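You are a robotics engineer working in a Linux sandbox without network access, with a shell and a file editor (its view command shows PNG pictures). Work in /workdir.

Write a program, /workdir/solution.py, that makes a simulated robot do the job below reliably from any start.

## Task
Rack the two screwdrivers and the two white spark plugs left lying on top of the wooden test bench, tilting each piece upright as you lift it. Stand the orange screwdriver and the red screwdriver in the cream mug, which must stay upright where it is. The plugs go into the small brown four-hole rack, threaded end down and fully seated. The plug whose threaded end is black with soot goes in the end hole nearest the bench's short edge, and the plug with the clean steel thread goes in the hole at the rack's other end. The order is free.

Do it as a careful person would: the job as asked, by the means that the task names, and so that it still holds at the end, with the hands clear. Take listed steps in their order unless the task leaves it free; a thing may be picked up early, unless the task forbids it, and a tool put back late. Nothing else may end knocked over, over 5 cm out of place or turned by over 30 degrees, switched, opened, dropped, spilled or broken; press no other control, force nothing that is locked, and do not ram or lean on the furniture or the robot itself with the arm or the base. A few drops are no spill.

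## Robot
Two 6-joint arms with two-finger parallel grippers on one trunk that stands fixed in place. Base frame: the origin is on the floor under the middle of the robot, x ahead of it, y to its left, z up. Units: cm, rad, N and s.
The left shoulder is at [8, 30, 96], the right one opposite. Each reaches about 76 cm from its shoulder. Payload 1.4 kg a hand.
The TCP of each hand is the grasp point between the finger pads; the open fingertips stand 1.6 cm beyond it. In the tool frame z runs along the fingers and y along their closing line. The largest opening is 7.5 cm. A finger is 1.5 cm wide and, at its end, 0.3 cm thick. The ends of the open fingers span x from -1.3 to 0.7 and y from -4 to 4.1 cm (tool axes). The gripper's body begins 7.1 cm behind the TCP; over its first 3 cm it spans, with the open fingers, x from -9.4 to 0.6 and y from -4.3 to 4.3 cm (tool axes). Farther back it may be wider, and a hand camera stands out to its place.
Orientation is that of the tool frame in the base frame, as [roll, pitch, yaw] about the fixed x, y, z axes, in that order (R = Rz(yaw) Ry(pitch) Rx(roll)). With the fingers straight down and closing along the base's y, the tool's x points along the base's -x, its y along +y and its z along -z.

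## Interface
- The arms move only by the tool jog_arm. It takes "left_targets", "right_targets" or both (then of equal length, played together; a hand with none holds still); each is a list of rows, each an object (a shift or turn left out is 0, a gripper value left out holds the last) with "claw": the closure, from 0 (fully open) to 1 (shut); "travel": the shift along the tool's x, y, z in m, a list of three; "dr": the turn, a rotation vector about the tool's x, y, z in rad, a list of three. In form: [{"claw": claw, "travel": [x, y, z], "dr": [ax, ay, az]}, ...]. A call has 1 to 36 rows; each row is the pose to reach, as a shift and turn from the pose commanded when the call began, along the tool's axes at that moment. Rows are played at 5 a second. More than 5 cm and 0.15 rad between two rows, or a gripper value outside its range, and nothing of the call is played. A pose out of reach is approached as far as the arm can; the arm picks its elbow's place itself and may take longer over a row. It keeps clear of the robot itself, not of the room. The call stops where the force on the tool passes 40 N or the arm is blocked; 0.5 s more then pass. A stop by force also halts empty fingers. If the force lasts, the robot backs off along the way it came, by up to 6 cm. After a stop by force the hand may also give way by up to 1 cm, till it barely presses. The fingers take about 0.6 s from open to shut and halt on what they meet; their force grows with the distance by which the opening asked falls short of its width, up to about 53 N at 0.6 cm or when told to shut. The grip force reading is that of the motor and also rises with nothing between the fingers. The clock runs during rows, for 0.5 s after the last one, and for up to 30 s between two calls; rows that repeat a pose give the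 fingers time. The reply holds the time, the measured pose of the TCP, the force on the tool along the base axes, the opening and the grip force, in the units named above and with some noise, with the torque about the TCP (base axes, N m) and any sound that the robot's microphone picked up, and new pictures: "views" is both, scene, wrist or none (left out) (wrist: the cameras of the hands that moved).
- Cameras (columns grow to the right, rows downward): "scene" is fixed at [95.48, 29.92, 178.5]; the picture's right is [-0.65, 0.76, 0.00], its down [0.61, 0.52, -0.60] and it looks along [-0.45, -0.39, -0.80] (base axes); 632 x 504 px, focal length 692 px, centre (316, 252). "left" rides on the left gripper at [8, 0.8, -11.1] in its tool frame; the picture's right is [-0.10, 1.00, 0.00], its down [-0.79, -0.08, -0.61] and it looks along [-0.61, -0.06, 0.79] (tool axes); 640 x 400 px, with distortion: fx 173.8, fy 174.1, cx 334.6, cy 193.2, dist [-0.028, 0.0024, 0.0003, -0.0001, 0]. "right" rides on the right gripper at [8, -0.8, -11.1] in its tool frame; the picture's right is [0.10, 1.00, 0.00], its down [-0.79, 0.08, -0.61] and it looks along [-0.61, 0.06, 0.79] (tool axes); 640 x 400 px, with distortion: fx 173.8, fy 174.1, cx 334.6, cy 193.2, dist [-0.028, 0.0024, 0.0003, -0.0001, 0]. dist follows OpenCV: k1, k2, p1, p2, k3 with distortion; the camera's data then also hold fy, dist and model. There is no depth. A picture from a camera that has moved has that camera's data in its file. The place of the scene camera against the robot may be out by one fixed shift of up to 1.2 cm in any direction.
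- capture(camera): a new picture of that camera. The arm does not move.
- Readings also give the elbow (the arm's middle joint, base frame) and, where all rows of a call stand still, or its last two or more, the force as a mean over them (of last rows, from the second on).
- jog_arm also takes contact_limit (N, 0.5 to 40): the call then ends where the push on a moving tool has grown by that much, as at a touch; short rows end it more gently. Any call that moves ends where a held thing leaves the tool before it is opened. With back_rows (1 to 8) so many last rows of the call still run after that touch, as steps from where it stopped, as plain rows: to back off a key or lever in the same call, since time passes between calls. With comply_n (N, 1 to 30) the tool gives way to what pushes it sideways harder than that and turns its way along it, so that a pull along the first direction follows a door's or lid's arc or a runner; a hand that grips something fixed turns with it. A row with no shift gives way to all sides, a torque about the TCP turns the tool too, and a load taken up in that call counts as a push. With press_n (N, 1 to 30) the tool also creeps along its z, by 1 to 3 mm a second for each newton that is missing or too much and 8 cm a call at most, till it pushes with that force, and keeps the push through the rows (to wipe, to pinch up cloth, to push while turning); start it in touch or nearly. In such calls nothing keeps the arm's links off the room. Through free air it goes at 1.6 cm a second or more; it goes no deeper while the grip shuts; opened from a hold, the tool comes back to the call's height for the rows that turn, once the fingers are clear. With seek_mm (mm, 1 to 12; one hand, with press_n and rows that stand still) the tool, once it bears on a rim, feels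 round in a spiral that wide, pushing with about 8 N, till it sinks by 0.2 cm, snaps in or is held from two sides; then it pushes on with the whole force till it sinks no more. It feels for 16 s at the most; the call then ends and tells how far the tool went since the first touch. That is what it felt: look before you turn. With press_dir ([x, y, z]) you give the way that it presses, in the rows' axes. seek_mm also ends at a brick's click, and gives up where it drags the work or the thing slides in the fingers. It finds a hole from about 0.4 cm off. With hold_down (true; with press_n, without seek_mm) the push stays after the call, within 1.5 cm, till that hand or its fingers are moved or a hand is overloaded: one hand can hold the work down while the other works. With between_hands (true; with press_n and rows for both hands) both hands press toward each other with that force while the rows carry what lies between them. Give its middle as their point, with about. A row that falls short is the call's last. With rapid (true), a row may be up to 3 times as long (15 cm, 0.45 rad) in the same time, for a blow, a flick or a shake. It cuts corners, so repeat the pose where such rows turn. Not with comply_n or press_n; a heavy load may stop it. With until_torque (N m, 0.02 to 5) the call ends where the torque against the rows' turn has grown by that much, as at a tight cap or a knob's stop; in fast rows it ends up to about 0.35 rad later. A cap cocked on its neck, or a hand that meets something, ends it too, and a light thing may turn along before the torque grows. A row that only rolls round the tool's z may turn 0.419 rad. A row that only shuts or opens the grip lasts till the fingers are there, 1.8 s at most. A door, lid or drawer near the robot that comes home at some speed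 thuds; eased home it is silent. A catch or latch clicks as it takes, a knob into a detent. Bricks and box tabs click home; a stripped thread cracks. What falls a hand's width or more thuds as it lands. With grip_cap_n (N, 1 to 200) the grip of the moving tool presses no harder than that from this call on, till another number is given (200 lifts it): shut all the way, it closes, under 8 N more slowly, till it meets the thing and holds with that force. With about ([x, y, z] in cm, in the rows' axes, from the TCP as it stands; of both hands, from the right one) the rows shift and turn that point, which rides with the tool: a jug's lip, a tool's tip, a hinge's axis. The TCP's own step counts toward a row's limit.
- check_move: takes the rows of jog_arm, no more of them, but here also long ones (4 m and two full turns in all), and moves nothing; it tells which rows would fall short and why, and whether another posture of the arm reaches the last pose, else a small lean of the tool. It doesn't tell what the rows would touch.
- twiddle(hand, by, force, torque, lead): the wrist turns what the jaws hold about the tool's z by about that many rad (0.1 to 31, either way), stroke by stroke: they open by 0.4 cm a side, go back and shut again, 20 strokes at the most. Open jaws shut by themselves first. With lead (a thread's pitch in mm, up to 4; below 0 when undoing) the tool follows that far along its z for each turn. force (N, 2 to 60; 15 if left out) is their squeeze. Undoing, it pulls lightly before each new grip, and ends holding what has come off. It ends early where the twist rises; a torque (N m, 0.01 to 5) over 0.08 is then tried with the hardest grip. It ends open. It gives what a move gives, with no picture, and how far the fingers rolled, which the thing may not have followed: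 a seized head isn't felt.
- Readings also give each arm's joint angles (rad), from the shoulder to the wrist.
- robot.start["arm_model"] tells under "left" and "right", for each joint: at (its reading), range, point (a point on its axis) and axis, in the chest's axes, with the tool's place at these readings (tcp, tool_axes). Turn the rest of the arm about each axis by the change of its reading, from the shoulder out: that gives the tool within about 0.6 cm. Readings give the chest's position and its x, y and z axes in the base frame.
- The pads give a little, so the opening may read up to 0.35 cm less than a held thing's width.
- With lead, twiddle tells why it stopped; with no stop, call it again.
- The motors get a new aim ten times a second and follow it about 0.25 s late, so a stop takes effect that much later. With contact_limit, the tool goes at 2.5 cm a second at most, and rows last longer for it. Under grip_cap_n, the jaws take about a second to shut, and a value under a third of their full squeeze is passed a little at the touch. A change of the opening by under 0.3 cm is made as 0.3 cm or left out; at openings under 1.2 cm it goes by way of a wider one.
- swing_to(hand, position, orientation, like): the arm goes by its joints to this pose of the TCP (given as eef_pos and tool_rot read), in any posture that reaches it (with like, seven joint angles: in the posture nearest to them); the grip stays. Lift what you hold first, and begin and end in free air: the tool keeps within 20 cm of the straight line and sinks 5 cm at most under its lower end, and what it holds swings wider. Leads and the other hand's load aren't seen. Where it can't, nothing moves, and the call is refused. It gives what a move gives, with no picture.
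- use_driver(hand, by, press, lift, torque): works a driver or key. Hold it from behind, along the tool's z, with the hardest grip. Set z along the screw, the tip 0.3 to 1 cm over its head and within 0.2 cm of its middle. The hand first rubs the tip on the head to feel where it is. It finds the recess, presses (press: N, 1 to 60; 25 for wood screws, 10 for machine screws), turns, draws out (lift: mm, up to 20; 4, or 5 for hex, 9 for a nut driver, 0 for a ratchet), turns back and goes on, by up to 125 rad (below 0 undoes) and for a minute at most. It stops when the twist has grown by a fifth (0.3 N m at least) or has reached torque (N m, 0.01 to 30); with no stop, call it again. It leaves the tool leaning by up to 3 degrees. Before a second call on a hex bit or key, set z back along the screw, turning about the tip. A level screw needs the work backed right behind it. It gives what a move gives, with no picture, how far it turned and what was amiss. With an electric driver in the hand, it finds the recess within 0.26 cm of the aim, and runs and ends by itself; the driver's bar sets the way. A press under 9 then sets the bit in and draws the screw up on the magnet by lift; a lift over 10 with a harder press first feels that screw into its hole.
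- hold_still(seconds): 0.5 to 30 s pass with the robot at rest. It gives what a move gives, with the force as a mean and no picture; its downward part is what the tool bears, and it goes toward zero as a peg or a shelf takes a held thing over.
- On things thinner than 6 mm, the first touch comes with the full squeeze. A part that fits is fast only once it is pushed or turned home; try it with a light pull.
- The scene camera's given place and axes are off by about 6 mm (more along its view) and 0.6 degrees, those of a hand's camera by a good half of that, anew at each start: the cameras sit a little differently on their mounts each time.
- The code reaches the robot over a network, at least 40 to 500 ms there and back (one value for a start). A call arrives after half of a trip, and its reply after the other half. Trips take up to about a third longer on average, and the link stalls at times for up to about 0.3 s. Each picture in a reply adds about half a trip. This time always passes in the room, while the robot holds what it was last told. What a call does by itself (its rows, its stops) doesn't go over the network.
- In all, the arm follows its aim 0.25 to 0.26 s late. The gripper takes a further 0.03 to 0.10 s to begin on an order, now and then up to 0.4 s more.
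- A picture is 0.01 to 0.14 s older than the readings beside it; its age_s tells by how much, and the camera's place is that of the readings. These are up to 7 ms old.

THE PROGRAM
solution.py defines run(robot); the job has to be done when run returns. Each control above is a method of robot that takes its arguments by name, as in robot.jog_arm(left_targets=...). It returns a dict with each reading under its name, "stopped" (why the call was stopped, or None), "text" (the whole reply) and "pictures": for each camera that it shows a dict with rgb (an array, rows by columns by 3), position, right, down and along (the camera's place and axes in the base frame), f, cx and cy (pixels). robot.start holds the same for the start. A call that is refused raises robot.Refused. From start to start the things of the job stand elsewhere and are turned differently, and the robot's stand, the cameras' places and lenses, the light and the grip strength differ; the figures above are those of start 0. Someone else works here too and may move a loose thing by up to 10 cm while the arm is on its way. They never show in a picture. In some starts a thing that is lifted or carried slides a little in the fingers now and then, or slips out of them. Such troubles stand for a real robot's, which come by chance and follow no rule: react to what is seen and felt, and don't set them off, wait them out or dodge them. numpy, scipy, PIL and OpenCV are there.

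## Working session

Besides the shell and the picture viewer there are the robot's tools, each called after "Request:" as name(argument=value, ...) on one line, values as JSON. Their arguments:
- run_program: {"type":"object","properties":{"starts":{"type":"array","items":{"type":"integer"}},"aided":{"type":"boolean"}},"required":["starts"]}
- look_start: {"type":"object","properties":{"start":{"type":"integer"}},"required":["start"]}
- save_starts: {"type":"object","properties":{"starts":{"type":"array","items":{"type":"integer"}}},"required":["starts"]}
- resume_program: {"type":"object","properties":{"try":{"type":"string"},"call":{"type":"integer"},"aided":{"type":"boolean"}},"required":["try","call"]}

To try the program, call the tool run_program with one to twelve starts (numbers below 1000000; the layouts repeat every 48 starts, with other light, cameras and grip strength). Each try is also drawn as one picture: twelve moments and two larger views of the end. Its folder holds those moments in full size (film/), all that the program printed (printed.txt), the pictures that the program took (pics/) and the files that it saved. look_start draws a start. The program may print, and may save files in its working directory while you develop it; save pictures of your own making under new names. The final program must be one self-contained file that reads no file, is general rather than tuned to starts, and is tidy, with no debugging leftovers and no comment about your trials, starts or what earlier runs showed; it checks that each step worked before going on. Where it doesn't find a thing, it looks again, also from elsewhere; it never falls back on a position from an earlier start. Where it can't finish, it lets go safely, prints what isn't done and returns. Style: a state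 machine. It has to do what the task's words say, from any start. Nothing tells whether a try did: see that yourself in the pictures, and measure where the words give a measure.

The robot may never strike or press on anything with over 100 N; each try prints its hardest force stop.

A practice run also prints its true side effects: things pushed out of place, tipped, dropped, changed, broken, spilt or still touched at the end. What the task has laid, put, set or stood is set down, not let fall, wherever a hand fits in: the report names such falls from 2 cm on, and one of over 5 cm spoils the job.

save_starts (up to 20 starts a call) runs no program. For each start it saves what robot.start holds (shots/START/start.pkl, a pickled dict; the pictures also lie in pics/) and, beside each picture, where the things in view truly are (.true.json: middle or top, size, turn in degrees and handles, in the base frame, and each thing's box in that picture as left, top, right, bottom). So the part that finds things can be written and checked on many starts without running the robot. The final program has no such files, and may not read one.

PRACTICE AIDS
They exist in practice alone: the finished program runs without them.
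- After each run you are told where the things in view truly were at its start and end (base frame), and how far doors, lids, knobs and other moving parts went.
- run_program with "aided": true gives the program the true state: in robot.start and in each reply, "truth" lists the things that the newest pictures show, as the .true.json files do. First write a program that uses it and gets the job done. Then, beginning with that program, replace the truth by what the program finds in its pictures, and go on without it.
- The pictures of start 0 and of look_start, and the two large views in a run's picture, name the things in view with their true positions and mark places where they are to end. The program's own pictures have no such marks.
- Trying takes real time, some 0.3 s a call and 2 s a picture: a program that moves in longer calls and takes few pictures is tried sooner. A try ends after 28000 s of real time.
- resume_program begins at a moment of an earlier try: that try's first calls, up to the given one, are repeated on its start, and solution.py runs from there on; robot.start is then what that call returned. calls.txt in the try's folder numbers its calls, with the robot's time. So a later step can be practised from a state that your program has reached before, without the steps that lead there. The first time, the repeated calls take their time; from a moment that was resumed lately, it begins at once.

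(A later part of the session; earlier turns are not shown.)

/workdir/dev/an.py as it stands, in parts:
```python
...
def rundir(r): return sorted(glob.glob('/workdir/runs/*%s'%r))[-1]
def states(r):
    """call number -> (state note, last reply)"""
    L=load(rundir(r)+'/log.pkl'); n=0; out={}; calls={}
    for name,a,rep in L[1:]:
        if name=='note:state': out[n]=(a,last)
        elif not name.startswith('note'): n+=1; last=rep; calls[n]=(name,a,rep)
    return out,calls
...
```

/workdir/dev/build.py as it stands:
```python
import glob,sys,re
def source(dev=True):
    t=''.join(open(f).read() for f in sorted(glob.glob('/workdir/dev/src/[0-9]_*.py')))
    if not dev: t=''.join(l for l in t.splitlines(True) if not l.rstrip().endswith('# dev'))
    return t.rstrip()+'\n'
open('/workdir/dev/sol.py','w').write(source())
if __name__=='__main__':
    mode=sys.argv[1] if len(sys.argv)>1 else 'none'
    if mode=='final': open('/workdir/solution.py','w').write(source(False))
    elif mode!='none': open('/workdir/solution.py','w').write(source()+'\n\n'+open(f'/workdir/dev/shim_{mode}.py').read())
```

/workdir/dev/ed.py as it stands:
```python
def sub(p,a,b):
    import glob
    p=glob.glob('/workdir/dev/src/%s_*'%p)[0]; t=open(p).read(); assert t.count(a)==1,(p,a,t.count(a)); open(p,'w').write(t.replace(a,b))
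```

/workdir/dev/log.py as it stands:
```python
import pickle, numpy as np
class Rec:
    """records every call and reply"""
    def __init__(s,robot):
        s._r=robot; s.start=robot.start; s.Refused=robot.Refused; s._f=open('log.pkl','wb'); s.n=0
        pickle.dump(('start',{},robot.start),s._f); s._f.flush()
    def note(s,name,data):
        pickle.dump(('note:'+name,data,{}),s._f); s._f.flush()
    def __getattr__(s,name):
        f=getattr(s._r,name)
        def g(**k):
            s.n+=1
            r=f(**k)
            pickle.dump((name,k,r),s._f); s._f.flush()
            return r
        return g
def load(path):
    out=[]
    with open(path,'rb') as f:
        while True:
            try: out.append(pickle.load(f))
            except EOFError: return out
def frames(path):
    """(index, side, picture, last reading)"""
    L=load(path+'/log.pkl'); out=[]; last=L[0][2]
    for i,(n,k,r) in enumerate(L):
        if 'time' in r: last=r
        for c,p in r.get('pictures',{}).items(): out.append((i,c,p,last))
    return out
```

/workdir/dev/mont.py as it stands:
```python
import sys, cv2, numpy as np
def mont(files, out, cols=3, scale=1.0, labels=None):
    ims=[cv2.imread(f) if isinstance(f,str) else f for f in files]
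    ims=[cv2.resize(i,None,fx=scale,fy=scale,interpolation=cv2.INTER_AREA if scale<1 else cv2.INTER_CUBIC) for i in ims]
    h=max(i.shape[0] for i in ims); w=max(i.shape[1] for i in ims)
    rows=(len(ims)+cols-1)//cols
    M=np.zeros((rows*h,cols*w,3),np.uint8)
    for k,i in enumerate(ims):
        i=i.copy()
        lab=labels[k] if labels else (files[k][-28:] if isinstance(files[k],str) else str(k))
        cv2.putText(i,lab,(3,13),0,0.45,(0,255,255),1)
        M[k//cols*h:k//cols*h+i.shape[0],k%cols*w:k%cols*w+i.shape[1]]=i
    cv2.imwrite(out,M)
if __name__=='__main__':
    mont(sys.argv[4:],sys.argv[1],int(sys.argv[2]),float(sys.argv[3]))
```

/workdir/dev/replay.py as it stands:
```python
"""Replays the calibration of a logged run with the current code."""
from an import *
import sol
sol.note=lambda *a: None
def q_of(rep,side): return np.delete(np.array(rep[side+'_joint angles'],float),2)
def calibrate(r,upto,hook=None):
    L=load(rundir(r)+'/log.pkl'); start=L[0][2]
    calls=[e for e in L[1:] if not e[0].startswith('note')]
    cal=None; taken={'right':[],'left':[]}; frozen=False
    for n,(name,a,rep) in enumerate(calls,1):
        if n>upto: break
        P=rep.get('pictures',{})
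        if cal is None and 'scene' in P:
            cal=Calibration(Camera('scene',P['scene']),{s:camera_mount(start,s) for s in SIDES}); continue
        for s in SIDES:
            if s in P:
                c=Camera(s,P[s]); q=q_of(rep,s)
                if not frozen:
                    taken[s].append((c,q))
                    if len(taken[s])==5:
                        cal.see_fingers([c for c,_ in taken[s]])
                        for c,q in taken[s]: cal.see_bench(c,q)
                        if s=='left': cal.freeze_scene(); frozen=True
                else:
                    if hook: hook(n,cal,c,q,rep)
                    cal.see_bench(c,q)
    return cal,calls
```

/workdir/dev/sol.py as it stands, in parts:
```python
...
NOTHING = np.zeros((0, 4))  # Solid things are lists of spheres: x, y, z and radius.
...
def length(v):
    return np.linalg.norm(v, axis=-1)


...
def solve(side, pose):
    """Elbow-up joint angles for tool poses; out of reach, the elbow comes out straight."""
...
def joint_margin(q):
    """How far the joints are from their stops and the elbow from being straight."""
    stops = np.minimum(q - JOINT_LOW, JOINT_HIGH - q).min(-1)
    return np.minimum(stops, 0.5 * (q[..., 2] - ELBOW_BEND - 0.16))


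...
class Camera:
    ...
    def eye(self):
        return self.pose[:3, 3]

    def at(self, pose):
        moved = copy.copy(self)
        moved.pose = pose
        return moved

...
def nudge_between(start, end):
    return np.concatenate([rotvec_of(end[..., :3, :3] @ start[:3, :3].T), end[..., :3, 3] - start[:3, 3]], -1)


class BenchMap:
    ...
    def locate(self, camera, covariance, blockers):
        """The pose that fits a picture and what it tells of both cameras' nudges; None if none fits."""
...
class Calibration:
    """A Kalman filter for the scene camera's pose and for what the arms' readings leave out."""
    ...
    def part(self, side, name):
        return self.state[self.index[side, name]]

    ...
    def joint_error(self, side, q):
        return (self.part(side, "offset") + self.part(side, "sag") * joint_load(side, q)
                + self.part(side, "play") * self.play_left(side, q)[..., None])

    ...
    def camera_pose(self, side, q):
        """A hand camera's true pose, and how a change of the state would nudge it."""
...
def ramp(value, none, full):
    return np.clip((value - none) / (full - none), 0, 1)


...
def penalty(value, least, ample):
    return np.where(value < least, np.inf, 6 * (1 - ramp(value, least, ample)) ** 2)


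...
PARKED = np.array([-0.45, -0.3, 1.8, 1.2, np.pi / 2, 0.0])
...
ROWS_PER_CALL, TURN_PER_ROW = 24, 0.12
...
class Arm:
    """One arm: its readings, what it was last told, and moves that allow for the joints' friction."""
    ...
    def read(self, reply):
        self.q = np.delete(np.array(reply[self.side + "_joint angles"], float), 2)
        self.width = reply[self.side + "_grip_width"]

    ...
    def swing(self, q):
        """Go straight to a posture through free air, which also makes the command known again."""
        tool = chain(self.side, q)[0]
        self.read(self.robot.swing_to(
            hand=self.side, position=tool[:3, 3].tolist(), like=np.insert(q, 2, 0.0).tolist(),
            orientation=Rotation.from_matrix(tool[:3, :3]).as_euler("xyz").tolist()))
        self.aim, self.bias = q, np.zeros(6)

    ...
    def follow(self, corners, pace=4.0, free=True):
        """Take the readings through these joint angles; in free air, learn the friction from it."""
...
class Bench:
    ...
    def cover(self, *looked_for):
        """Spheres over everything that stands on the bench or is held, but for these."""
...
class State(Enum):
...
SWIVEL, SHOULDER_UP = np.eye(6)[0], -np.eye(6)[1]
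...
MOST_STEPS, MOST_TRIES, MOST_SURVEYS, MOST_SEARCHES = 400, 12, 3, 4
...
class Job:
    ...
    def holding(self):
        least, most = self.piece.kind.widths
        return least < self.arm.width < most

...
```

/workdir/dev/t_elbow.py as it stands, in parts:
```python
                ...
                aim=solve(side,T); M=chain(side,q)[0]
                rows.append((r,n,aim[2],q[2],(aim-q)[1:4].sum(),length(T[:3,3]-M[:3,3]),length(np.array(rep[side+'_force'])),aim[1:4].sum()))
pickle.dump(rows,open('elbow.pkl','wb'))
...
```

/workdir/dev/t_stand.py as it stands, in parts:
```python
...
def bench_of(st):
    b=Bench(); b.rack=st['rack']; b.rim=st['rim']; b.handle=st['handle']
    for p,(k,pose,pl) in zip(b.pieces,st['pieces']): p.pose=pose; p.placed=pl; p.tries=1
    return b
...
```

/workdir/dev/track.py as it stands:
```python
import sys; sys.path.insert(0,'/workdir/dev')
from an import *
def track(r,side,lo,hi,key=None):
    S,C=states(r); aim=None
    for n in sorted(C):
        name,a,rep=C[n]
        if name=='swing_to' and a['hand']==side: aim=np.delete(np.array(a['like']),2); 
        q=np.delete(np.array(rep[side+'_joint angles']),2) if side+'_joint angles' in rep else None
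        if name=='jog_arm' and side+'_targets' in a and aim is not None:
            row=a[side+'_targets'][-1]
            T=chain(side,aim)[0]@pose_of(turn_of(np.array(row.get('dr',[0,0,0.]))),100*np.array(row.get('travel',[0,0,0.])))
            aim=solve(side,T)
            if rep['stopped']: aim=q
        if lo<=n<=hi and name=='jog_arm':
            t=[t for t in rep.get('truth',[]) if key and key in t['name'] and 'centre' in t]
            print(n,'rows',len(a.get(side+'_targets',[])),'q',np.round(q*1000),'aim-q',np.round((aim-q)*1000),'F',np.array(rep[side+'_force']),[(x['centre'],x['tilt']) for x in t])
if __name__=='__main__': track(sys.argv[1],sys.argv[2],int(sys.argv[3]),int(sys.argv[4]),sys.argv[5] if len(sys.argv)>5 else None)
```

```bash
cd /workdir/dev; python - <<'EOF'
from an import *
from track import track
track('013_start23','right',57,66)
S,C=states('013_start23')
ims=[cv2.resize(cv2.imread(rundir('013_start23')+'/snap/%03d_%s.jpg'%(n,c)),(750,520)) for n in (66,68) for c in ('scene','right')]
mont(ims,'m1.png',2,1,['66','66','68','68'])
for n in (59,65,67): print(n,[k for k in C[n][2] if not k.startswith(('left','right'))], C[n][2]['time']-C[n-1][2]['time'],len(C[n][1]['right_targets']))
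EOF
```

```text
57 rows 1 q [-449. -309. 1803. 1194. 1571.    0.] aim-q [-1.  9. -3.  6. -0.  0.] F [0.3 0.4 0.2] []
58 rows 3 q [-449. -309. 1803. 1194. 1571.    0.] aim-q [-1.  9. -3.  6. -0.  0.] F [0.1 1.7 0. ] []
59 rows 14 q [ 194.  908.  496. 1358. 1445.  295.] aim-q [ 3. 23. -4. 36. -7.  2.] F [-13.   -2.6  -5.7] []
60 rows 1 q [ 194.  920.  496. 1339. 1445.  295.] aim-q [ 3. 11. -4. 55. -7.  2.] F [-12.1  -1.9  -5.2] []
61 rows 14 q [-456. -304. 1791. 1208. 1564.   -5.] aim-q [-0. -7. 18. -8. 12. -1.] F [ 4.2 -0.5  4.3] []
63 rows 1 q [-452. -304. 1787. 1204. 1567.   -2.] aim-q [ 2.  4. 13. -4.  4.  2.] F [0.7 0.  2.4] []
64 rows 3 q [-452. -304. 1789. 1204. 1567.   -2.] aim-q [ 2.  4. 11. -4.  4.  2.] F [-0.3  0.4  1.6] []
65 rows 14 q [ 197.  904.  506. 1358. 1445.  291.] aim-q [ -1.  27. -14.  40.  -8.   5.] F [-12.9  -2.6  -4.8] []
66 rows 1 q [ 197.  916.  506. 1342. 1445.  291.] aim-q [ -1.  15. -14.  56.  -8.   5.] F [-12.4  -2.3  -5.3] []
59 ['stopped', 'text', 'time', 'chest position', 'chest axes', 'truth', 'pictures'] 3.5 14
65 ['stopped', 'text', 'time', 'chest position', 'chest axes', 'truth', 'pictures'] 3.4000000000000057 14
67 ['stopped', 'text', 'time', 'chest position', 'chest axes', 'truth', 'pictures'] 3.5 5
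```

View /workdir/dev/m1.png

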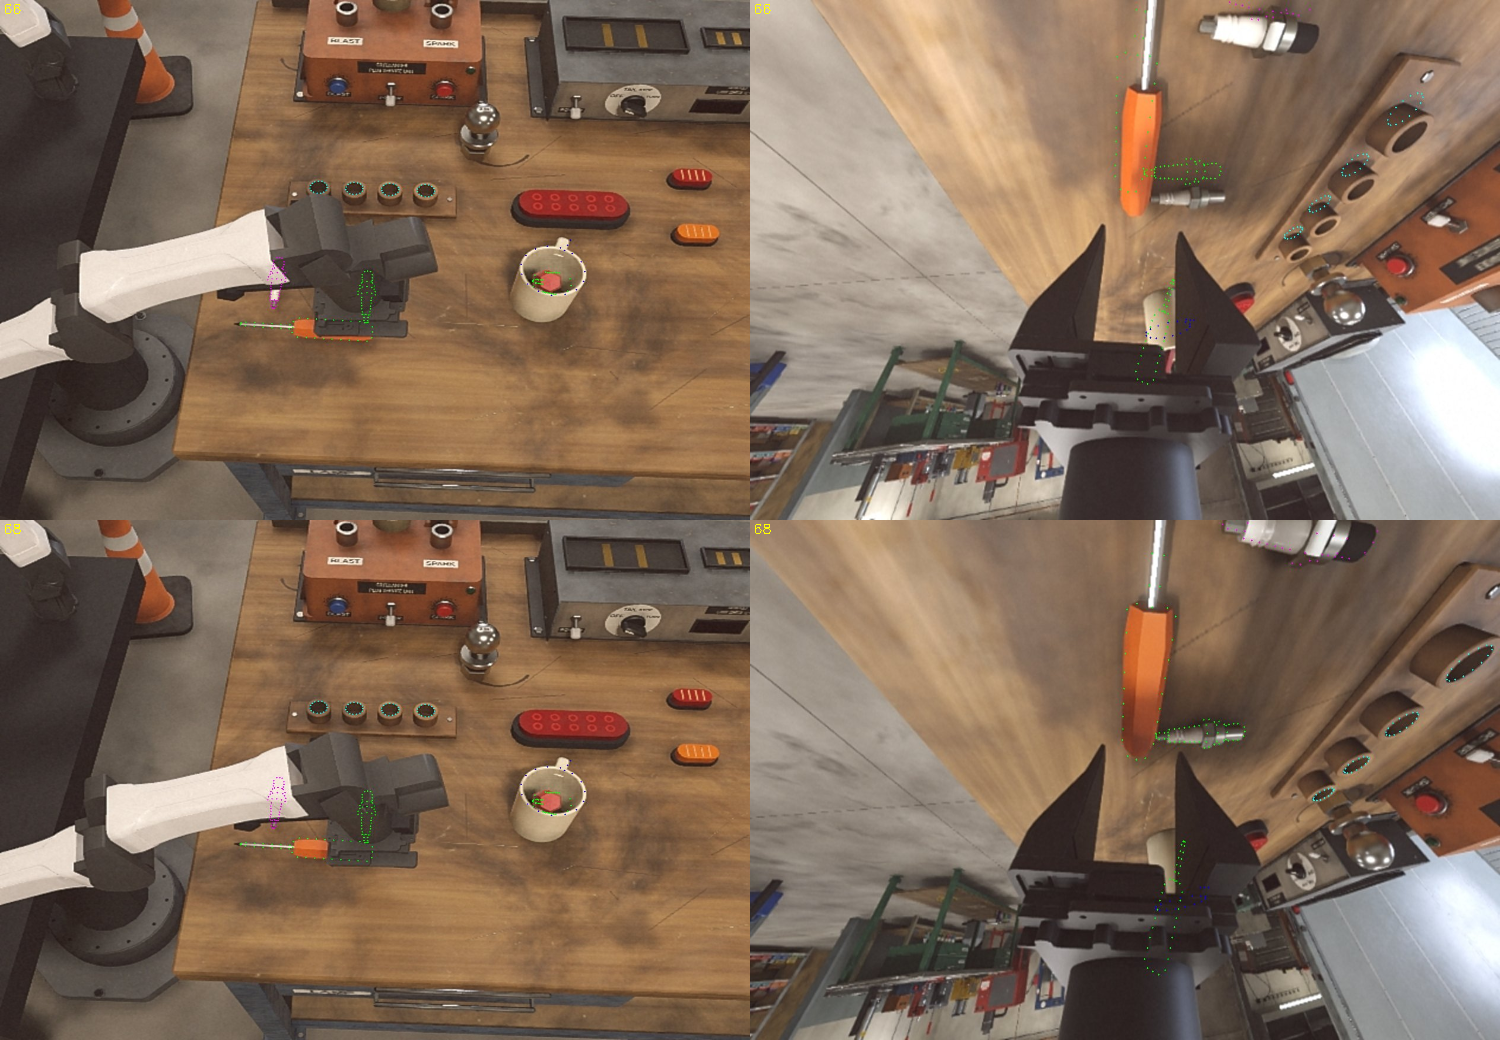

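```bash
cd /workdir/dev; sed -i 's/,aim\[1:4\].sum()))/,aim[1:4].sum(),aim[3],q[3],aim[4],aim[5]))/' t_elbow.py; python t_elbow.py >/dev/null; python - <<'EOF'
import pickle,numpy as np
np.set_printoptions(precision=2,suppress=True,linewidth=200)
rows=[r for r in pickle.load(open('elbow.pkl','rb')) if not(r[0]=='013_start23' and 70<r[1]<220)]
print('aim3 q3 perr pos F pitch aim4 q4 q5 q6')
for r in rows:
    if r[8]>1.37 or r[4]>0.05: print(r[:2],np.array(r[2:]))
EOF
```

```text
aim3 q3 perr pos F pitch aim4 q4 q5 q6
('009_start10', 31) [0.53 0.53 0.   0.31 7.79 2.85 1.39 1.39 1.35 0.34]
('009_start10', 33) [0.55 0.56 0.01 0.43 6.99 2.95 1.38 1.37 1.35 0.33]
('009_start10', 38) [ 0.54  0.58 -0.    0.31  4.5   2.95  1.39  1.36  1.36  0.33]
('009_start5', 80) [ 0.68  0.69  0.01  0.44 12.69  3.01  1.41  1.4   1.14  1.51]
('009_start5', 82) [ 0.69  0.71  0.    0.42 11.09  3.11  1.4   1.39  1.15  1.51]
('009_start5', 90) [ 0.65  0.68 -0.02  1.34  2.58  3.09  1.43  1.41  1.14  1.49]
('009_start6', 96) [1.22 1.22 0.01 0.4  4.57 3.24 1.39 1.38 2.19 1.71]
('009_start6', 126) [ 0.94  0.93  0.05  2.88  9.34  1.45 -0.65 -0.66  1.31 -0.09]
('009_start6', 298) [1.23 1.25 0.   0.4  2.7  3.23 1.37 1.35 2.19 1.66]
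('009_start6', 185) [ 0.73  0.74 -0.    0.22  6.02  2.94  1.42  1.41  1.88  0.92]
('009_start8', 225) [0.79 0.77 0.07 2.63 5.78 2.01 0.15 0.12 1.56 0.03]
('009_start8', 229) [0.78 0.77 0.1  3.66 5.14 2.03 0.15 0.1  1.57 0.03]
('009_start8', 233) [0.77 0.74 0.08 3.8  3.96 2.03 0.16 0.13 1.57 0.03]
('009_start8', 243) [0.81 0.8  0.   0.33 7.56 3.15 1.47 1.48 1.09 1.6 ]
('009_start8', 293) [0.89 0.87 0.08 3.23 6.07 2.02 0.1  0.06 1.56 0.03]
('009_start8', 297) [0.89 0.88 0.08 3.05 8.44 2.02 0.1  0.04 1.56 0.03]
('009_start8', 308) [0.9  0.9  0.08 2.91 8.05 2.02 0.1  0.05 1.56 0.02]
('009_start8', 378) [ 0.57  0.56  0.02  0.67  6.86  2.87  1.39  1.39  1.96 -1.67]
('009_start8', 153) [ 0.8   0.85  0.    0.47 12.13  3.2   1.46  1.44  2.21 -0.78]
('009_start8', 155) [ 0.8   0.85  0.    0.45  5.48  3.27  1.47  1.44  2.22 -0.79]
('009_start8', 163) [ 0.74  0.81  0.01  0.45  9.85  3.28  1.53  1.48  2.24 -0.72]
('009_start8', 190) [ 1.02  1.    0.05  2.11  7.83  2.01  0.02 -0.01  1.23 -0.11]
('009_start8', 395) [ 0.53  0.59  0.01  0.16  7.71  2.98  1.46  1.42  2.52 -1.49]
('010_start5', 73) [0.65 0.65 0.01 0.55 1.75 3.02 1.43 1.43 1.14 1.49]
('010_start5', 75) [0.62 0.65 0.01 0.32 6.05 3.13 1.45 1.43 1.14 1.47]
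('010_start5', 79) [ 0.63  0.64 -0.02  1.32  2.69  3.09  1.44  1.44  1.14  1.48]
('010_start8', 101) [ 0.62  0.62  0.01  0.39  1.82  2.98  1.5   1.51  1.46 -0.68]
('010_start8', 115) [ 0.59  0.57  0.01  0.57  2.11  2.98  1.51  1.51  1.48 -0.5 ]
('010_start8', 177) [ 0.71  0.69  0.01  0.51  8.03  3.04  1.5   1.51  1.47 -0.64]
('010_start8', 283) [ 0.83  0.84  0.01  0.53  1.68  3.15  1.38  1.37  2.03 -0.89]
('010_start8', 290) [ 0.82  0.84 -0.03  1.21  2.6   3.11  1.38  1.37  2.03 -0.89]
('011_start11', 146) [ 1.06  1.07  0.01  0.36  5.89  3.35  1.44  1.43  2.25 -0.66]
('011_start13', 54) [ 1.    1.    0.01  0.42  3.48  3.05  1.38  1.38  1.62 -1.11]
('011_start13', 60) [ 1.    1.01  0.    0.14 13.03  3.14  1.38  1.37  1.62 -1.11]
('011_start13', 64) [ 0.7   0.72  0.02  0.4   6.    2.96  1.51  1.49  1.65 -0.98]
('011_start14', 119) [ 1.26  1.28  0.01  0.25  3.89  3.42  1.44  1.42  2.25 -0.6 ]
('011_start15', 164) [1.18 1.17 0.06 3.21 6.49 2.37 0.34 0.34 2.06 0.38]
('011_start15', 179) [1.32 1.3  0.07 3.11 5.12 2.27 0.19 0.16 2.11 0.34]
('011_start15', 187) [1.34 1.34 0.05 2.37 4.82 2.27 0.15 0.13 2.11 0.35]
('011_start15', 188) [1.36 1.35 0.08 3.64 9.55 2.27 0.11 0.1  2.11 0.35]
('011_start15', 198) [ 1.39  1.4  -0.02  0.69  1.6   3.36  1.41  1.41  2.01 -1.25]
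('011_start16', 31) [0.5  0.52 0.01 0.37 8.29 2.84 1.39 1.39 1.35 0.41]
('011_start16', 33) [0.48 0.48 0.01 0.58 7.59 2.94 1.41 1.4  1.35 0.38]
('011_start16', 38) [0.49 0.5  0.   0.06 9.72 2.94 1.4  1.4  1.35 0.38]
('011_start18', 31) [ 0.54  0.56  0.01  0.37 13.87  2.83  1.37  1.36  1.34  0.29]
('012_start13', 151) [1.22 1.22 0.06 1.56 2.75 2.13 0.08 0.03 2.25 0.49]
('012_start15', 266) [1.14 1.12 0.05 2.04 6.39 2.16 0.15 0.13 2.31 0.49]
('012_start15', 277) [1.13 1.11 0.05 2.   2.57 2.16 0.16 0.13 2.31 0.49]
('012_start15', 379) [1.11 1.07 0.08 3.41 6.13 2.14 0.15 0.12 2.32 0.51]
('012_start15', 169) [1.13 1.12 0.06 1.93 2.09 2.37 0.43 0.4  2.08 0.4 ]
('012_start15', 189) [1.15 1.13 0.07 2.62 6.86 2.36 0.4  0.38 2.07 0.37]
('012_start15', 197) [1.15 1.12 0.09 3.29 3.9  2.37 0.4  0.36 2.07 0.37]
('013_start13', 54) [ 1.    1.    0.01  0.33  1.24  3.05  1.38  1.38  1.62 -1.14]
('013_start13', 63) [ 1.    1.02 -0.02  0.98  5.42  3.12  1.37  1.36  1.62 -1.14]
('013_start13', 230) [1.02 1.   0.06 2.88 4.77 3.13 1.24 1.23 1.07 1.6 ]
('013_start13', 242) [0.76 0.77 0.01 0.34 9.97 3.11 1.41 1.41 1.04 1.67]
('013_start21', 74) [ 1.31  1.32 -0.01  0.45  2.38  3.26  1.38  1.38  0.94 -1.74]
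('013_start21', 144) [ 0.72  0.74  0.02  0.44  8.08  2.97  1.38  1.36  2.04 -1.84]
('013_start23', 59) [ 0.49  0.5   0.05  1.38 14.43  2.82  1.39  1.36  1.44  0.3 ]
('013_start23', 65) [ 0.49  0.51  0.05  1.28 14.01  2.82  1.4   1.36  1.44  0.3 ]
('013_start23', 67) [0.48 0.49 0.09 2.07 9.52 2.94 1.41 1.32 1.44 0.29]
('013_start23', 69) [ 0.36  0.44  0.17  3.92 17.14  2.94  1.49  1.27  1.45  0.3 ]
('013_start25', 112) [ 0.57  0.59 -0.02  1.37  2.45  3.01  1.38  1.36  1.13  1.64]
```

```bash
cd /workdir/dev; python - <<'EOF'
from replay import *
def hook(n,cal,c,q,rep):
    if n in (60,66,68,224,226):
        pose,J=cal.camera_pose('right',q)
        f=cal.map.locate(c.at(pose),np.diag([0.06]*3+[1.5]*3)**2,NOTHING)
        off=None if f is None else nudge_between(pose,f[0])
        print(n,'age',rep['pictures']['right'].get('age_s'),np.round(cal.map.last,2),None if f is None else (np.degrees(off[:3]),off[3:]))
        if f is not None:
            Jq=J[:,cal.index['right','offset']]; W=np.diag([100]*3+[3]*3); print('    dq',np.linalg.solve((W@Jq).T@(W@Jq)+np.eye(6)*25,(W@Jq).T@W@off).round(3))
cal,calls=calibrate('013_start23',227,hook)
print(cal.part('right','offset').round(3),cal.part('right','sag').round(3))
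from track import track
track('013_start23','right',223,234)
EOF
```

```text
60 age 0.033 [ 0.71 22.73] (array([-0.71,  3.95, -0.08]), array([-0.6 , -0.3 , -1.38]))
    dq [-0.   -0.02  0.12 -0.03 -0.   -0.  ]
66 age 0.037 [ 0.71 22.94] (array([-0.59,  3.29, -0.05]), array([-0.56, -0.26, -1.15]))
    dq [-0.   -0.03  0.11 -0.03 -0.   -0.  ]
68 age 0.03 [ 0.68 19.65] (array([ 0.23, -0.17,  0.08]), array([-0.61, -0.07, -0.42]))
    dq [ 0.   -0.08  0.17 -0.09 -0.   -0.  ]
[ 0.01  0.03 -0.03  0.07  0.03 -0.04] [ 0.   -0.01 -0.    0.02  0.    0.  ]
223 rows 3 q [-457. -305. 1796. 1206. 1564.   -5.] aim-q [ 7.  5.  4. -6.  7.  5.] F [-1.7 -0.7  0.1] []
224 rows 13 q [ 180.  860.  600. 1346. 1456.  319.] aim-q [ 1. 12. -3.  1. -8.  2.] F [-13.6  -2.3  -5.7] []
225 rows 1 q [ 180.  860.  592. 1347. 1456.  319.] aim-q [ 1. 12.  5.  0. -8.  2.] F [-10.8  -2.6  -4.4] []
226 rows 5 q [ 182.  937.  646. 1309. 1450.  309.] aim-q [ 0. 21. -2. -0. -6. -4.] F [-0.8 -0.5  1.8] []
227 rows 1 q [ 182.  937.  646. 1309. 1450.  309.] aim-q [ 0. 21. -2. -0. -6. -4.] F [-0.5  0.4  1. ] []
228 rows 9 q [ 188.  911.  881. 1105. 1449.  318.] aim-q [  8. -10.  -2.   2.  -1.   9.] F [7.9 1.7 0.4] []
229 rows 3 q [ 194.  909.  873. 1121. 1450.  321.] aim-q [  5.  10. -10.   6.  -1.   8.] F [-4.1 -0.9 -0.3] []
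230 rows 3 q [ 194.  913.  869. 1114. 1450.  321.] aim-q [ 3. 16.  3. -4. -2.  6.] F [-2.6 -1.   1.2] []
231 rows 3 q [ 194.  922.  862. 1119. 1449.  321.] aim-q [ 3.  7. 10. -9. -1.  6.] F [-8.  -1.4 -0.1] []
232 rows 7 q [ 188.  960.  618. 1332. 1449.  311.] aim-q [-5.  1. -4.  1. -5. -4.] F [-10.7  -1.4  -2.7] []
233 rows 1 q [ 188.  960.  614. 1333. 1449.  311.] aim-q [-5.  1. -0.  0. -5. -4.] F [-8.5 -0.9 -2.9] []
234 rows 25 q [ 384. 1045.  634. -380. 1684. -278.] aim-q [  1.  17. -44.   8.  -0.  -3.] F [-9.4 -5.  -2.8] []
```

```bash
cd /workdir/dev; cat > shim_exp.py <<'EOF'
np.set_printoptions(suppress=True, linewidth=220, precision=3, legacy='1.25')
def note(*a): pass
def run(robot):
    arm = Arm(robot, 'right')
    rows = [{"travel": [0.01 * step, 0.0, -0.03 * step]} for step in range(1, 5)]
    robot.jog_arm(left_targets=rows, right_targets=rows)
    arm.swing(PARKED)
    def show(tag, rep=None):
        rep = rep or robot.hold_still(seconds=0.5); arm.read(rep)
        print(tag, (1000 * (arm.aim - arm.q)).round().astype(int), np.array(rep['right_force']), rep['right_wrist_torque'][1])
    for q3, q4, q5, q6 in ((0.6, 1.40, 1.44, 0.3), (0.49, 1.40, 1.44, 0.3), (0.49, 1.2, 1.44, 0.3), (0.49, 1.40, 1.44, 1.2), (0.40, 1.2, 1.44, 0.3), (0.7, 1.5, 1.44, 0.3), (0.7, 1.5, 1.57, 0.0)):
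        q = np.array([0.197, 1.3 - q3, q3, q4, q5, q6])
        try:
            arm.follow([q], free=False); show('jog %s' % q[2:]); show('   ')
            arm.follow([np.array([0.197, 0.3, 1.0, 1.1, 1.5, 0.3])], free=False)
        except Exception as e: print('EXC', str(e)[:80])
        arm.swing(np.array([0.197, 0.3, 1.0, 1.1, 1.5, 0.3]))
EOF
python build.py exp
```

```text
(no output)
```

Request:
run_program(starts=[23], aided=true)

```text
start 23: the program ran to its end; ended at 52 s after 37 calls; force stops 1, the hardest at 40 N; side effects: none; picture: runs/014_start23/film.png
truly, at the start (base frame, cm): spare spark plug middle [57.0, -11.0, 87.0], turned 1.0 degrees; fourth plug rack hole top [64.5, 7.0, 87.2], turned 0.0 degrees; short screwdriver middle [49.6, -16.5, 87.3], turned 88.0 degrees; mug middle [80.3, -8.4, 90.7], turned 70.0 degrees; short screwdriver middle [57.2, -27.8, 87.3], turned -148.0 degrees; fouled spark plug middle [45.0, -9.1, 87.0], turned 0.0 degrees; first plug rack hole top [49.5, 7.0, 87.2], turned 0.0 degrees; plug tester blast button middle [51.0, 27.2, 91.2], slid to -0.0 (shut 0.0, open 0.5); plug tester power switch middle [59.0, 25.9, 90.0], turned to -0.0 degrees (shut 0.0, open 50.0); plug tester spark button middle [67.0, 27.2, 91.2], slid to -0.0 (shut 0.0, open 0.5); test bench spark plug drawer middle [70.0, -13.7, 73.8], slid to 0.0 (shut 0.0, open 35.9); test bench lamp drawer middle [70.0, -13.7, 63.3], slid to 0.0 (shut 0.0, open 35.9); hitch ball middle [72.0, 18.0, 91.4], turned 0.0 degrees
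truly, at the end (base frame, cm): spare spark plug middle [57.0, -11.0, 87.0], turned 1.0 degrees; fourth plug rack hole top [64.5, 7.0, 87.2], turned 0.0 degrees; short screwdriver middle [49.6, -16.5, 87.3], turned 88.0 degrees; mug middle [80.3, -8.4, 90.7], turned 70.0 degrees; short screwdriver middle [57.2, -27.8, 87.3], turned -148.0 degrees; fouled spark plug middle [45.0, -9.1, 87.0], turned 0.0 degrees; first plug rack hole top [49.5, 7.0, 87.2], turned 0.0 degrees; plug tester blast button middle [51.0, 27.2, 91.2], slid to -0.0 (shut 0.0, open 0.5); plug tester power switch middle [59.0, 25.9, 90.0], turned to -0.0 degrees (shut 0.0, open 50.0); plug tester spark button middle [67.0, 27.2, 91.2], slid to -0.0 (shut 0.0, open 0.5); test bench spark plug drawer middle [70.0, -13.7, 73.8], slid to 0.0 (shut 0.0, open 35.9)
truly, parts that move: plug tester blast button slides from 0 (shut) to 5 (open) mm: -0 at the start, -0 to -0 on the way, -0 at the end; plug tester power switch turns from 0 (shut) to 50 (open) degrees: -0 at the start, -0 to -0 on the way, -0 at the end; plug tester spark button slides from 0 (shut) to 5 (open) mm: -0 at the start, -0 to -0 on the way, -0 at the end; test bench spark plug drawer slides from 0 (shut) to 359 (open) mm: 0 at the start, 0 to 0 on the way, 0 at the end; test bench lamp drawer slides from 0 (shut) to 359 (open) mm: 0 at the start, 0 to 0 on the way, 0 at the end
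jog [0.6  1.4  1.44 0.3 ] [ 4  5  0  6 -7  3] [-9.  -1.6 -5.2] -0.11
    [ 4  5  0  6 -7  3] [-9.8 -2.3 -6.7] -0.11
jog [0.49 1.4  1.44 0.3 ] [  4  51 -86  50  -7   0] [-9.7 -2.3 -5.6] -0.05
    [  4  51 -86  50  -7   0] [-10.3  -0.9  -5.8] -0.07
jog [0.49 1.2  1.44 0.3 ] [  0  44 -58  35  -8  -3] [-11.1  -2.7  -6.2] -0.08
    [  0  44 -56  35  -8  -3] [-10.6  -1.4  -5.9] -0.11
jog [0.49 1.4  1.44 1.2 ] [  0  14 -18  45  -8   8] [-8.5 -1.8 -5.6] -0.28
    [  0  14 -18  45  -8   8] [-8.5 -1.3 -5.6] -0.27
jog [0.4  1.2  1.44 0.3 ] [  0 -23  67 -33  -8   0] [-5.2 -1.2  0.3] -0.05
    [  0 -34 -40 -35 -10  -2] [6.2 1.4 0.7] 0.05
jog [0.7  1.5  1.44 0.3 ] [  2  22 -36  57  -3   0] [-5.3 -1.7 -4.8] -0.29
    [  2  22 -36  57  -3   0] [-6.  -1.  -5.6] -0.28
jog [0.7  1.5  1.57 0.  ] [  0  17 -24  57   6  -2] [-2.3  0.  -1.6] -0.34
    [  0  17 -24  57   6  -2] [-2.9 -0.2 -2.8] -0.29
```

```bash
cd /workdir/dev; cat > e2.py <<'EOF'
from ed import sub
sub('1','''def joint_load(''','''def folded(q, least):
    """A posture with the wrist drawn in until the elbow is bent at least that much."""
    return q + max(least - q[2], 0.0) * np.array([0.0, -0.49, 1.0, -0.51, 0.0, 0.0])


def joint_load(''')
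sub('4','''            cost[ok] += 0.6 * penalty(joint_margin(q), 0.04, 0.22)
''','''            true = q + self.calibration.joint_error(side, q)
            cost[ok] += 0.6 * penalty(np.minimum(joint_margin(q), joint_margin(true) + 0.02), 0.04, 0.22)
            cost[ok] += 10 * ramp(q[:, 2], 0.75, 0.5) ** 2
''')
sub('5','''        for corner in corners:
            if np.abs''','''        for corner in corners:
            corner = folded(corner, LEAST_ELBOW)
            if np.abs''')
sub('5','''ROWS_PER_CALL, TURN_PER_ROW = 24, 0.12
''','''ROWS_PER_CALL, TURN_PER_ROW = 24, 0.12
LEAST_ELBOW = 0.52  # A straighter elbow makes the force reading unreliable.
''')
sub('2','''        found = self.map.locate(camera.at(expected), 2 * doubt, blockers)
        if found is None:
''','''        found = (self.map.locate(camera.at(expected), 2 * doubt, blockers)
                 or self.map.locate(camera.at(expected), 2 * doubt + self.FAR_OFF, blockers))
        if found is None:
''')
sub('2','''            self.covariance[play, play] += 0.012 ** 2
''','''            self.covariance[play, play] += max(0.012, length(off[:3])) ** 2
''')
sub('2','''    PICTURE_NOISE = np.diag([0.001] * 3 + [0.04] * 3 + [0.0] * 6) ** 2
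''','''    PICTURE_NOISE = np.diag([0.001] * 3 + [0.04] * 3 + [0.0] * 6) ** 2
    FAR_OFF = np.diag([0.04] * 3 + [1.0] * 3) ** 2
''')
sub('7','''                state = getattr(self, state.value)()
            except (Stopped, self.robot.Refused) as trouble:
                print(f"{state.value} was interrupted: {trouble}")
''','''                state = getattr(self, state.value)()
                self.stops = 0
            except (Stopped, self.robot.Refused) as trouble:
                print(f"{state.value} was interrupted: {trouble}")
                self.stops += 1
''')
sub('7','''            if state is State.FINISH:
                break
''','''            if state is State.FINISH or self.stops > MOST_STOPS:
                break
''')
sub('7',"self.surveys = self.searches = self.dead_ends = self.misses = 0","self.surveys = self.searches = self.dead_ends = self.misses = self.stops = 0")
sub('7',"MOST_STEPS, MOST_TRIES, MOST_SURVEYS, MOST_SEARCHES = 400, 12, 3, 4","MOST_STEPS, MOST_TRIES, MOST_SURVEYS, MOST_SEARCHES, MOST_STOPS = 400, 12, 3, 4, 6")
sub('7','''        if self.bench.held and self.holding():
            self.misses += 1
''','''        if self.stops > 1:
            self.arm.swing(folded(self.arm.q, 0.8) + 0.12 * SHOULDER_UP)
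        if self.bench.held and self.holding():
            self.misses += 1
''')
EOF
python e2.py; python build.py; cat t_plan.py; cat > t_rematch.py <<'EOF'
import subprocess,sys,glob,re
for f in sorted(glob.glob('/workdir/runs/01[13]*/notes.txt')):
    b=[l for l in open(f) if re.match(r'\d+ bench',l)]
    print(f[14:26],len(b),sum('False' in l for l in b),[l.split()[0]+':'+l.split()[3][1:] for l in b if 'False' in l][:14])
EOF
python t_rematch.py
```

```text
import build,time,sys
from sol import *
from cam import truth,shot
from t_col import tpose
from t_cal import mounts
np.set_printoptions(suppress=True,linewidth=200,precision=2)
st=shot(0); C=Calibration(Camera('scene',st['pictures']['scene']),mounts(st))
for s in SIDES: C.state[C.index[s,'offset'][3]]=0.04
def dry(s,bias,only=False,scatter=0):
    T=truth(s); g=lambda n:[t for t in T if t['name']==n]; rng=np.random.default_rng(s)
    f=g('fouled spark plug')[0]; rack=frame(np.array(f['centre'])*[1,1,0]+[4.5,16.1,SLEEVE_TOP],UP,level(0.))
    m=g('mug')[0]; rim=tpose(m)[:3,3]+MUG_HEIGHT*UP; hd=np.radians(m['yaw'])
    P=[Piece('sd%d'%i,SCREWDRIVER,DRIVERS[i],None,tpose(t)) for i,t in enumerate(g('short screwdriver'))]+[Piece('clean',SPARK_PLUG,PLUG,3,tpose(g('spare spark plug')[0])),Piece('soot',SPARK_PLUG,PLUG,0,tpose(f))]
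    out=[];t0=time.time(); base=min(ARM_BASE.values(),key=lambda b:length(b-rim))
    for step in range(12):
        todo=[p for p in P if not p.placed]
        if not todo or only and P[0].placed and P[1].placed: break
        pl=Planner(C,Room(rack,rim,hd,P),rim); opts=[]
        for p in todo:
            gr=pl.grasp(p)
            if gr: opts.append((gr.cost+bias[p.name[:2]],p,gr))
            if gr and gr.cost<16 and p.name!='sd0': break
        if not opts:
            out.append('STUCK '+str([p.name for p in todo]))
            if P[0].placed!=P[1].placed and sum('STUCK' in o for o in out)<2: P[0].placed=P[1].placed=False; continue
            break
        _,p,gr=min(opts,key=lambda o:o[0]); sd=pl.final_setdown(p,gr.side,gr.on_piece); x=''
        if not sd.cost<25:
            sd=pl.relay_setdown(p,gr.side,gr.on_piece,pl.relays(p,pl.final_grips(p)))
            mid=carry(sd.pose,p.kind.middle*UP[None])[0]; p.pose=lying(p.kind,mid,heading(-sd.pose[:3,2]))
        else:
            p.placed=True; p.pose=sd.pose
            if p.hole is None:
                a=(heading(sd.pose[:3,2])-heading(base-rim)+np.pi)%(2*np.pi)-np.pi; x=' dir%d l%d'%(np.degrees(a),round(np.degrees(np.arccos(sd.pose[2,2]))))
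                h=level(heading(sd.pose[:3,2])-np.sign(a)*scatter); p.pose=frame(rim-8.5*UP-3.0*h,UP*8.5+h*5.0,h)
        z=gr.on_piece[:3,2]
        out.append('%s%s%s %.0f/%.0f%s'%(p.name,'!' if p.placed else '>',gr.side[0].upper(),gr.cost,sd.cost,x))
    print(s,'D%.0f'%length(base-rim),' | '.join(out),'%.0fs'%(time.time()-t0),flush=True)
if __name__=='__main__':
    for s in map(int,sys.argv[2:]): dry(s,{'sd':0,'cl':15,'so':30},True,np.radians(float(sys.argv[1])))
011_start11/ 52 7 ['68:0.64', '70:0.64', '93:0.41', '95:0.39', '115:0.63', '117:0.63', '122:0.63']
011_start12/ 40 8 ['44:0.55', '46:0.72', '87:0.50', '89:0.50', '91:0.50', '93:0.50', '95:0.50', '101:0.50']
011_start13/ 83 15 ['79:0.78', '83:0.00', '85:0.00', '87:0.00', '91:0.00', '93:0.00', '95:0.00', '97:0.00', '103:0.00', '143:0.70', '145:0.70', '150:0.70', '231:0.37', '322:0.34']
011_start14/ 42 3 ['89:0.75', '91:0.75', '96:0.75']
011_start15/ 65 14 ['63:0.48', '65:0.00', '110:0.70', '112:0.70', '118:-0.06', '156:0.35', '161:0.41', '166:0.34', '169:0.36', '172:0.31', '174:0.34', '178:0.36', '181:0.36', '185:0.35']
011_start16/ 38 3 ['77:0.74', '79:0.74', '85:0.74']
011_start17/ 41 3 ['105:0.70', '107:0.70', '112:0.70']
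011_start18/ 41 7 ['41:0.54', '43:0.54', '47:0.54', '89:0.61', '91:0.61', '97:0.40', '176:0.20']
013_start13/ 56 6 ['67:0.79', '69:0.79', '78:0.53', '120:0.77', '122:0.77', '129:0.77']
013_start15/ 49 5 ['64:0.66', '66:0.00', '111:0.76', '113:0.76', '120:0.43']
013_start20/ 45 6 ['41:0.65', '70:0.57', '72:0.57', '117:0.64', '119:0.64', '126:0.54']
013_start21/ 38 5 ['42:0.00', '44:0.00', '91:0.66', '93:0.66', '102:0.78']
013_start22/ 50 4 ['40:0.51', '86:0.69', '88:0.69', '95:0.59']
013_start23/ 30 9 ['41:0.83', '43:0.83', '47:0.83', '60:0.15', '66:0.14', '235:0.68', '238:-0.47', '245:-0.03', '254:0.54']
013_start24/ 37 5 ['43:0.58', '45:0.58', '69:0.58', '97:0.68', '99:0.68']
013_start25/ 34 5 ['40:0.00', '88:0.75', '90:0.75', '97:0.00', '129:-0.01']
```

```bash
cd /workdir/dev; python - <<'EOF'
from ed import sub
sub('2',"def locate(self, camera, covariance, blockers):","def locate(self, camera, covariance, blockers, significant):")
sub('2',"significance[0] < 6:","significance[0] < significant:")
sub('2','''2 * doubt, blockers)
                 or self.map.locate(camera.at(expected), 2 * doubt + self.FAR_OFF, blockers))''','''2 * doubt, blockers, 6)
                 or self.map.locate(camera.at(expected), 2 * doubt + self.FAR_OFF, blockers, 14))''')
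EOF
python build.py; cat > t_wide.py <<'EOF'
from replay import *
from t_stand import bench_of
for r in sys.argv[1:]:
    S,_=states(r); cnt=[0,0]
    L=load(rundir(r)+'/log.pkl'); start=L[0][2]
    orig=Calibration.see_bench; cur={}
    def hook(n,cal,c,q,rep):
        b=bench_of(S[n][0]) if n in S else None
        if b and S[n][0]['held']: b.held=[p for p in b.pieces if p.name==S[n][0]['held']][0]
        cur['bl']=b.cover() if b else NOTHING; cur['n']=n
    def see(self,c,q,blockers=NOTHING):
        calls=[]; loc=self.map.locate
        def spy(*a):
            f=loc(*a); calls.append((f is not None,getattr(self.map,'last',None))); return f
        self.map.locate=spy; ok=orig(self,c,q,cur.get('bl',NOTHING)); del self.map.locate
        cnt[0]+=1
        if len(calls)>1:
            cnt[1]+=1
            if ok: print(r,cur.get('n'),'wide',np.array(calls[1][1]),np.degrees(self.innovation[:3]),self.innovation[3:],flush=True)
        return ok
    Calibration.see_bench=see
    calibrate(r,9999,hook); Calibration.see_bench=orig
    print(r,cnt,flush=True)
EOF
export OMP_NUM_THREADS=1 OPENBLAS_NUM_THREADS=1; (python t_wide.py 013_start23 013_start13 013_start15 013_start20 011_start15 011_start18 > o1.txt 2>&1 &  python t_wide.py 013_start21 013_start22 013_start24 013_start25 011_start13 011_start12 011_start11 > o2.txt 2>&1; wait); cat o1.txt o2.txt
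```

```text
013_start23 60 wide [ 0.7  22.44] [-0.73  3.96 -0.07] [-0.61 -0.3  -1.37]
013_start23 68 wide [ 0.69 19.61] [ 0.72 -3.    0.18] [-0.02  0.15  0.52]
013_start23 [40, 9]
013_start13 [66, 6]
013_start15 [59, 5]
013_start20 [55, 6]
011_start15 [75, 5]
011_start18 [51, 7]
013_start21 [48, 6]
013_start22 [60, 4]
013_start24 [47, 5]
013_start25 [44, 5]
011_start13 [93, 12]
011_start12 [50, 8]
011_start11 [62, 5]
```

```bash
cd /workdir/dev; export OMP_NUM_THREADS=1 OPENBLAS_NUM_THREADS=1; (python t_plan.py 20 $(seq 0 17) > o1.txt 2>&1 &  python t_plan.py 20 $(seq 18 35) > o2.txt 2>&1; wait); cat o1.txt o2.txt | cut -c1-150
```

```text
0 D75 sd1!R 3/0 dir-87 l25 | sd0>R 12/12 | sd0!R 3/3 dir62 l9 4s
1 D73 sd0>R 9/9 | sd0!R 0/0 dir87 l25 | sd1>R 11/11 | sd1!R 2/2 dir-77 l9 7s
2 D70 sd1!R 4/0 dir-102 l25 | sd0>R 11/11 | sd0!R 2/2 dir122 l9 6s
3 D65 sd0>R 9/9 | sd0!R 0/0 dir155 l25 | sd1>R 14/14 | sd1!R 5/5 dir-9 l9 9s
4 D71 sd0!R 9/1 dir-110 l17 | sd1>R 11/11 | sd1!R 2/2 dir54 l9 4s
5 D77 sd0>R 11/11 | sd0!R 2/2 dir-68 l25 | clean!R 2/0 | sd1>R 17/17 | sd1!R 8/8 dir31 l17 6s
6 D73 sd0>R 9/9 | sd0!R 0/0 dir-87 l25 | sd1>R 11/11 | sd1!R 2/2 dir77 l9 4s
7 D71 sd1!R 0/0 dir98 l25 | sd0>R 11/11 | sd0!L 2/2 dir-81 l9 5s
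8 D75 sd1>R 10/10 | sd1!R 1/1 dir83 l25 | sd0>R 14/14 | sd0!L 3/3 dir-81 l9 8s
9 D74 sd0>R 9/9 | sd0!R 0/0 dir86 l25 | sd1>R 12/12 | sd1!R 3/3 dir-63 l9 7s
10 D67 sd0!R 9/1 dir-126 l17 | sd1>R 11/11 | sd1!R 2/2 dir38 l9 4s
11 D71 sd0>R 9/9 | sd0!R 0/0 dir98 l25 | sd1>R 13/12 | sd1!R 3/3 dir-131 l9 6s
12 D77 sd0>R 10/10 | sd0!L 0/0 dir-82 l25 | sd1>R 14/14 | sd1!R 5/5 dir32 l17 6s
13 D73 sd0>R 10/10 | sd0!R 1/0 dir111 l25 | sd1>R 14/14 | sd1!L 4/4 dir-53 l9 5s
14 D69 sd0!R 4/0 dir-99 l25 | sd1>R 11/11 | sd1!R 2/2 dir65 l9 5s
15 D65 sd0>R 9/9 | sd0!R 0/0 dir157 l25 | sd1>R 13/13 | sd1!R 4/4 dir-22 l9 13s
16 D75 sd0!R 9/4 dir-87 l25 | sd1>R 12/12 | sd1!R 3/3 dir62 l9 4s
17 D68 sd1!R 5/1 dir-132 l17 | sd0>R 11/11 | sd0!R 2/2 dir32 l9 5s
18 D72 sd1>R 9/9 | sd1!R 0/0 dir-96 l25 | sd0>R 11/11 | sd0!R 2/2 dir68 l9 8s
19 D77 sd1>R 12/12 | sd1!L 3/3 dir64 l25 | sd0>R 20/20 | sd0!L 10/10 dir-55 l17 6s
20 D73 sd0!R 4/0 dir87 l25 | sd1>R 13/12 | sd1!R 3/3 dir-92 l9 4s
21 D64 sd1!R 2/1 dir-160 l17 | sd0>R 11/11 | sd0!R 2/2 dir4 l9 5s
22 D72 sd0!R 1/0 dir-91 l25 | sd1>R 11/11 | sd1!R 2/2 dir73 l9 3s
23 D76 sd1!R 4/3 dir-60 l25 | sd0>R 19/19 | sd0!R 10/10 dir54 l17 3s
24 D71 sd1!R 6/1 dir144 l17 | sd0>R 12/12 | sd0!L 3/3 dir-115 l9 6s
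25 D75 sd1!R 2/1 dir75 l25 | sd0>R 13/13 | sd0!R 4/4 dir-74 l17 4s
26 D75 sd0!R 6/5 dir80 l25 | sd1>R 13/13 | sd1!R 4/4 dir-69 l17 4s
27 D67 sd0!R 9/1 dir139 l17 | sd1>R 13/13 | sd1!R 4/4 dir-100 l9 9s
28 D73 sd1!R 9/2 dir78 l25 | sd0>R 17/17 | sd0!L 6/6 dir-86 l9 5s
29 D76 sd1>R 10/10 | sd1!R 1/1 dir-73 l25 | sd0>R 14/14 | sd0!R 5/5 dir41 l17 8s
30 D74 sd0>R 12/12 | sd0!L 1/1 dir79 l25 | sd1>R 16/16 | sd1!L 6/6 dir-70 l9 6s
31 D77 sd1!R 10/3 dir66 l25 | sd0>R 17/17 | sd0!R 8/8 dir-33 l17 3s
32 D76 sd0>R 10/10 | sd0!R 1/1 dir70 l25 | sd1>R 15/15 | sd1!R 6/6 dir-64 l17 5s
33 D72 sd1!R 4/0 dir127 l25 | sd0>L 12/11 | sd0!L 2/2 dir-97 l9 6s
34 D74 sd0>R 9/9 | sd0!R 0/0 dir98 l25 | sd1>R 11/11 | sd1!L 2/2 dir-66 l9 8s
35 D76 sd1!R 7/1 dir-81 l25 | sd0>R 14/14 | sd0!R 5/5 dir33 l17 6s
```

```bash
cd /workdir/dev; for s in 13 20 24; do echo start $s; grep -E "^[0-9]+ (width|setdown|short|held|STATE (recover|search))" ../runs/013_start$s/notes.txt | awk '$2!="held" || $NF>0.5' | cut -c1-80 | tr '\n' ';' | sed 's/\[[^]]*\] \[[^]]*\]//g'; echo; done
```

```text
start 13
36 width 2.90;38 setdown False 10.17 ;45 short [0.19 0.06 0.1 ];62 width 2.93;64 setdown True 0.31 ;74 short [ 0.3   0.06 -0.03];91 width 2.90;93 setdown False 12.44 ;101 short [ 0.07  0.05 -0.04];115 width 2.93;117 setdown True 2.20 ;125 short [0.01 0.11 0.15];140 width 1.93;142 setdown False 9.53 ;151 short [0.36 0.15 0.14];169 width 1.18;171 setdown True 0.00 ;185 short [-0.04 -0.02  0.06];199 width 1.13;200 STATE recover sooty plug right;213 width 1.18;215 setdown True 0.05 ;218 held [ 1.52 -0.01  1.06] 1.94;218 setdown False 9.00 ;221 held [-0.51  0.   -0.16] 0.66;226 held [-0.23 -0.    1.11] 1.13;231 held [ 0.05 -0.03  0.61] 0.62;231 setdown False 9.00 ;233 held [ 0.04 -0.12  1.44] 1.45;235 held [-0.44  0.02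  0.74] 0.86;235 setdown False 9.00 ;240 STATE recover sooty plug right;252 width 1.12;254 setdown True 0.00 ;261 short [-0.05  0.01  0.09];
start 20
37 width 2.77;39 held [ 0.67  0.02 -0.19] 0.69;39 setdown True 0.26 ;41 held [-0.03  0.19 -0.04] 0.62;41 setdown False 9.77 ;44 held [ 0.43  0.22 -0.61] 0.92;46 held [ 0.21  0.19 -0.65] 0.95;51 short [ 0.04 -0.07  0.48];65 width 2.92;67 setdown True 0.50 ;75 short [0.07 0.03 0.12];89 width 2.83;91 setdown False 12.09 ;93 held [ 0.54  0.04 -0.41] 0.67;99 short [0.13 0.02 0.06];113 width 2.90;115 setdown True 2.92 ;122 short [0.02 0.12 0.11];136 width 1.15;137 STATE recover sooty plug right;151 width 1.93;153 setdown False 9.78 ;161 short [0.09 0.01 0.01];176 width 1.13;178 setdown True 0.00 ;187 short [-0.03  0.05  0.04];201 width 1.15;203 setdown True 0.00 ;212 short [0.05 0.12 0.06];
start 24
39 width 2.76;41 setdown True 1.35 ;49 short [-0.04  0.03 -0.01];65 width 2.76;67 held [ 0.37 -0.02 -0.06] 0.51;67 setdown True 4.19 ;69 held [ 0.65 -0.02 -0.06] 0.65;69 setdown False 11.16 ;73 held [ 0.31 -0.05 -0.45] 0.57;78 short [-0.   -0.11  0.31];92 width 2.91;94 setdown True 2.18 ;104 short [0.32 0.04 0.  ];119 width 2.19;121 setdown False 9.53 ;128 short [ 0.02 -0.04  0.09];144 width 1.14;146 setdown True 0.00 ;155 short [0.1  0.04 0.1 ];170 width 1.17;172 setdown True 0.00 ;182 short [ 0.18 -0.11 -0.  ];
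```

```bash
cd /workdir/dev; python build.py dev
```

```text
(no output)
```

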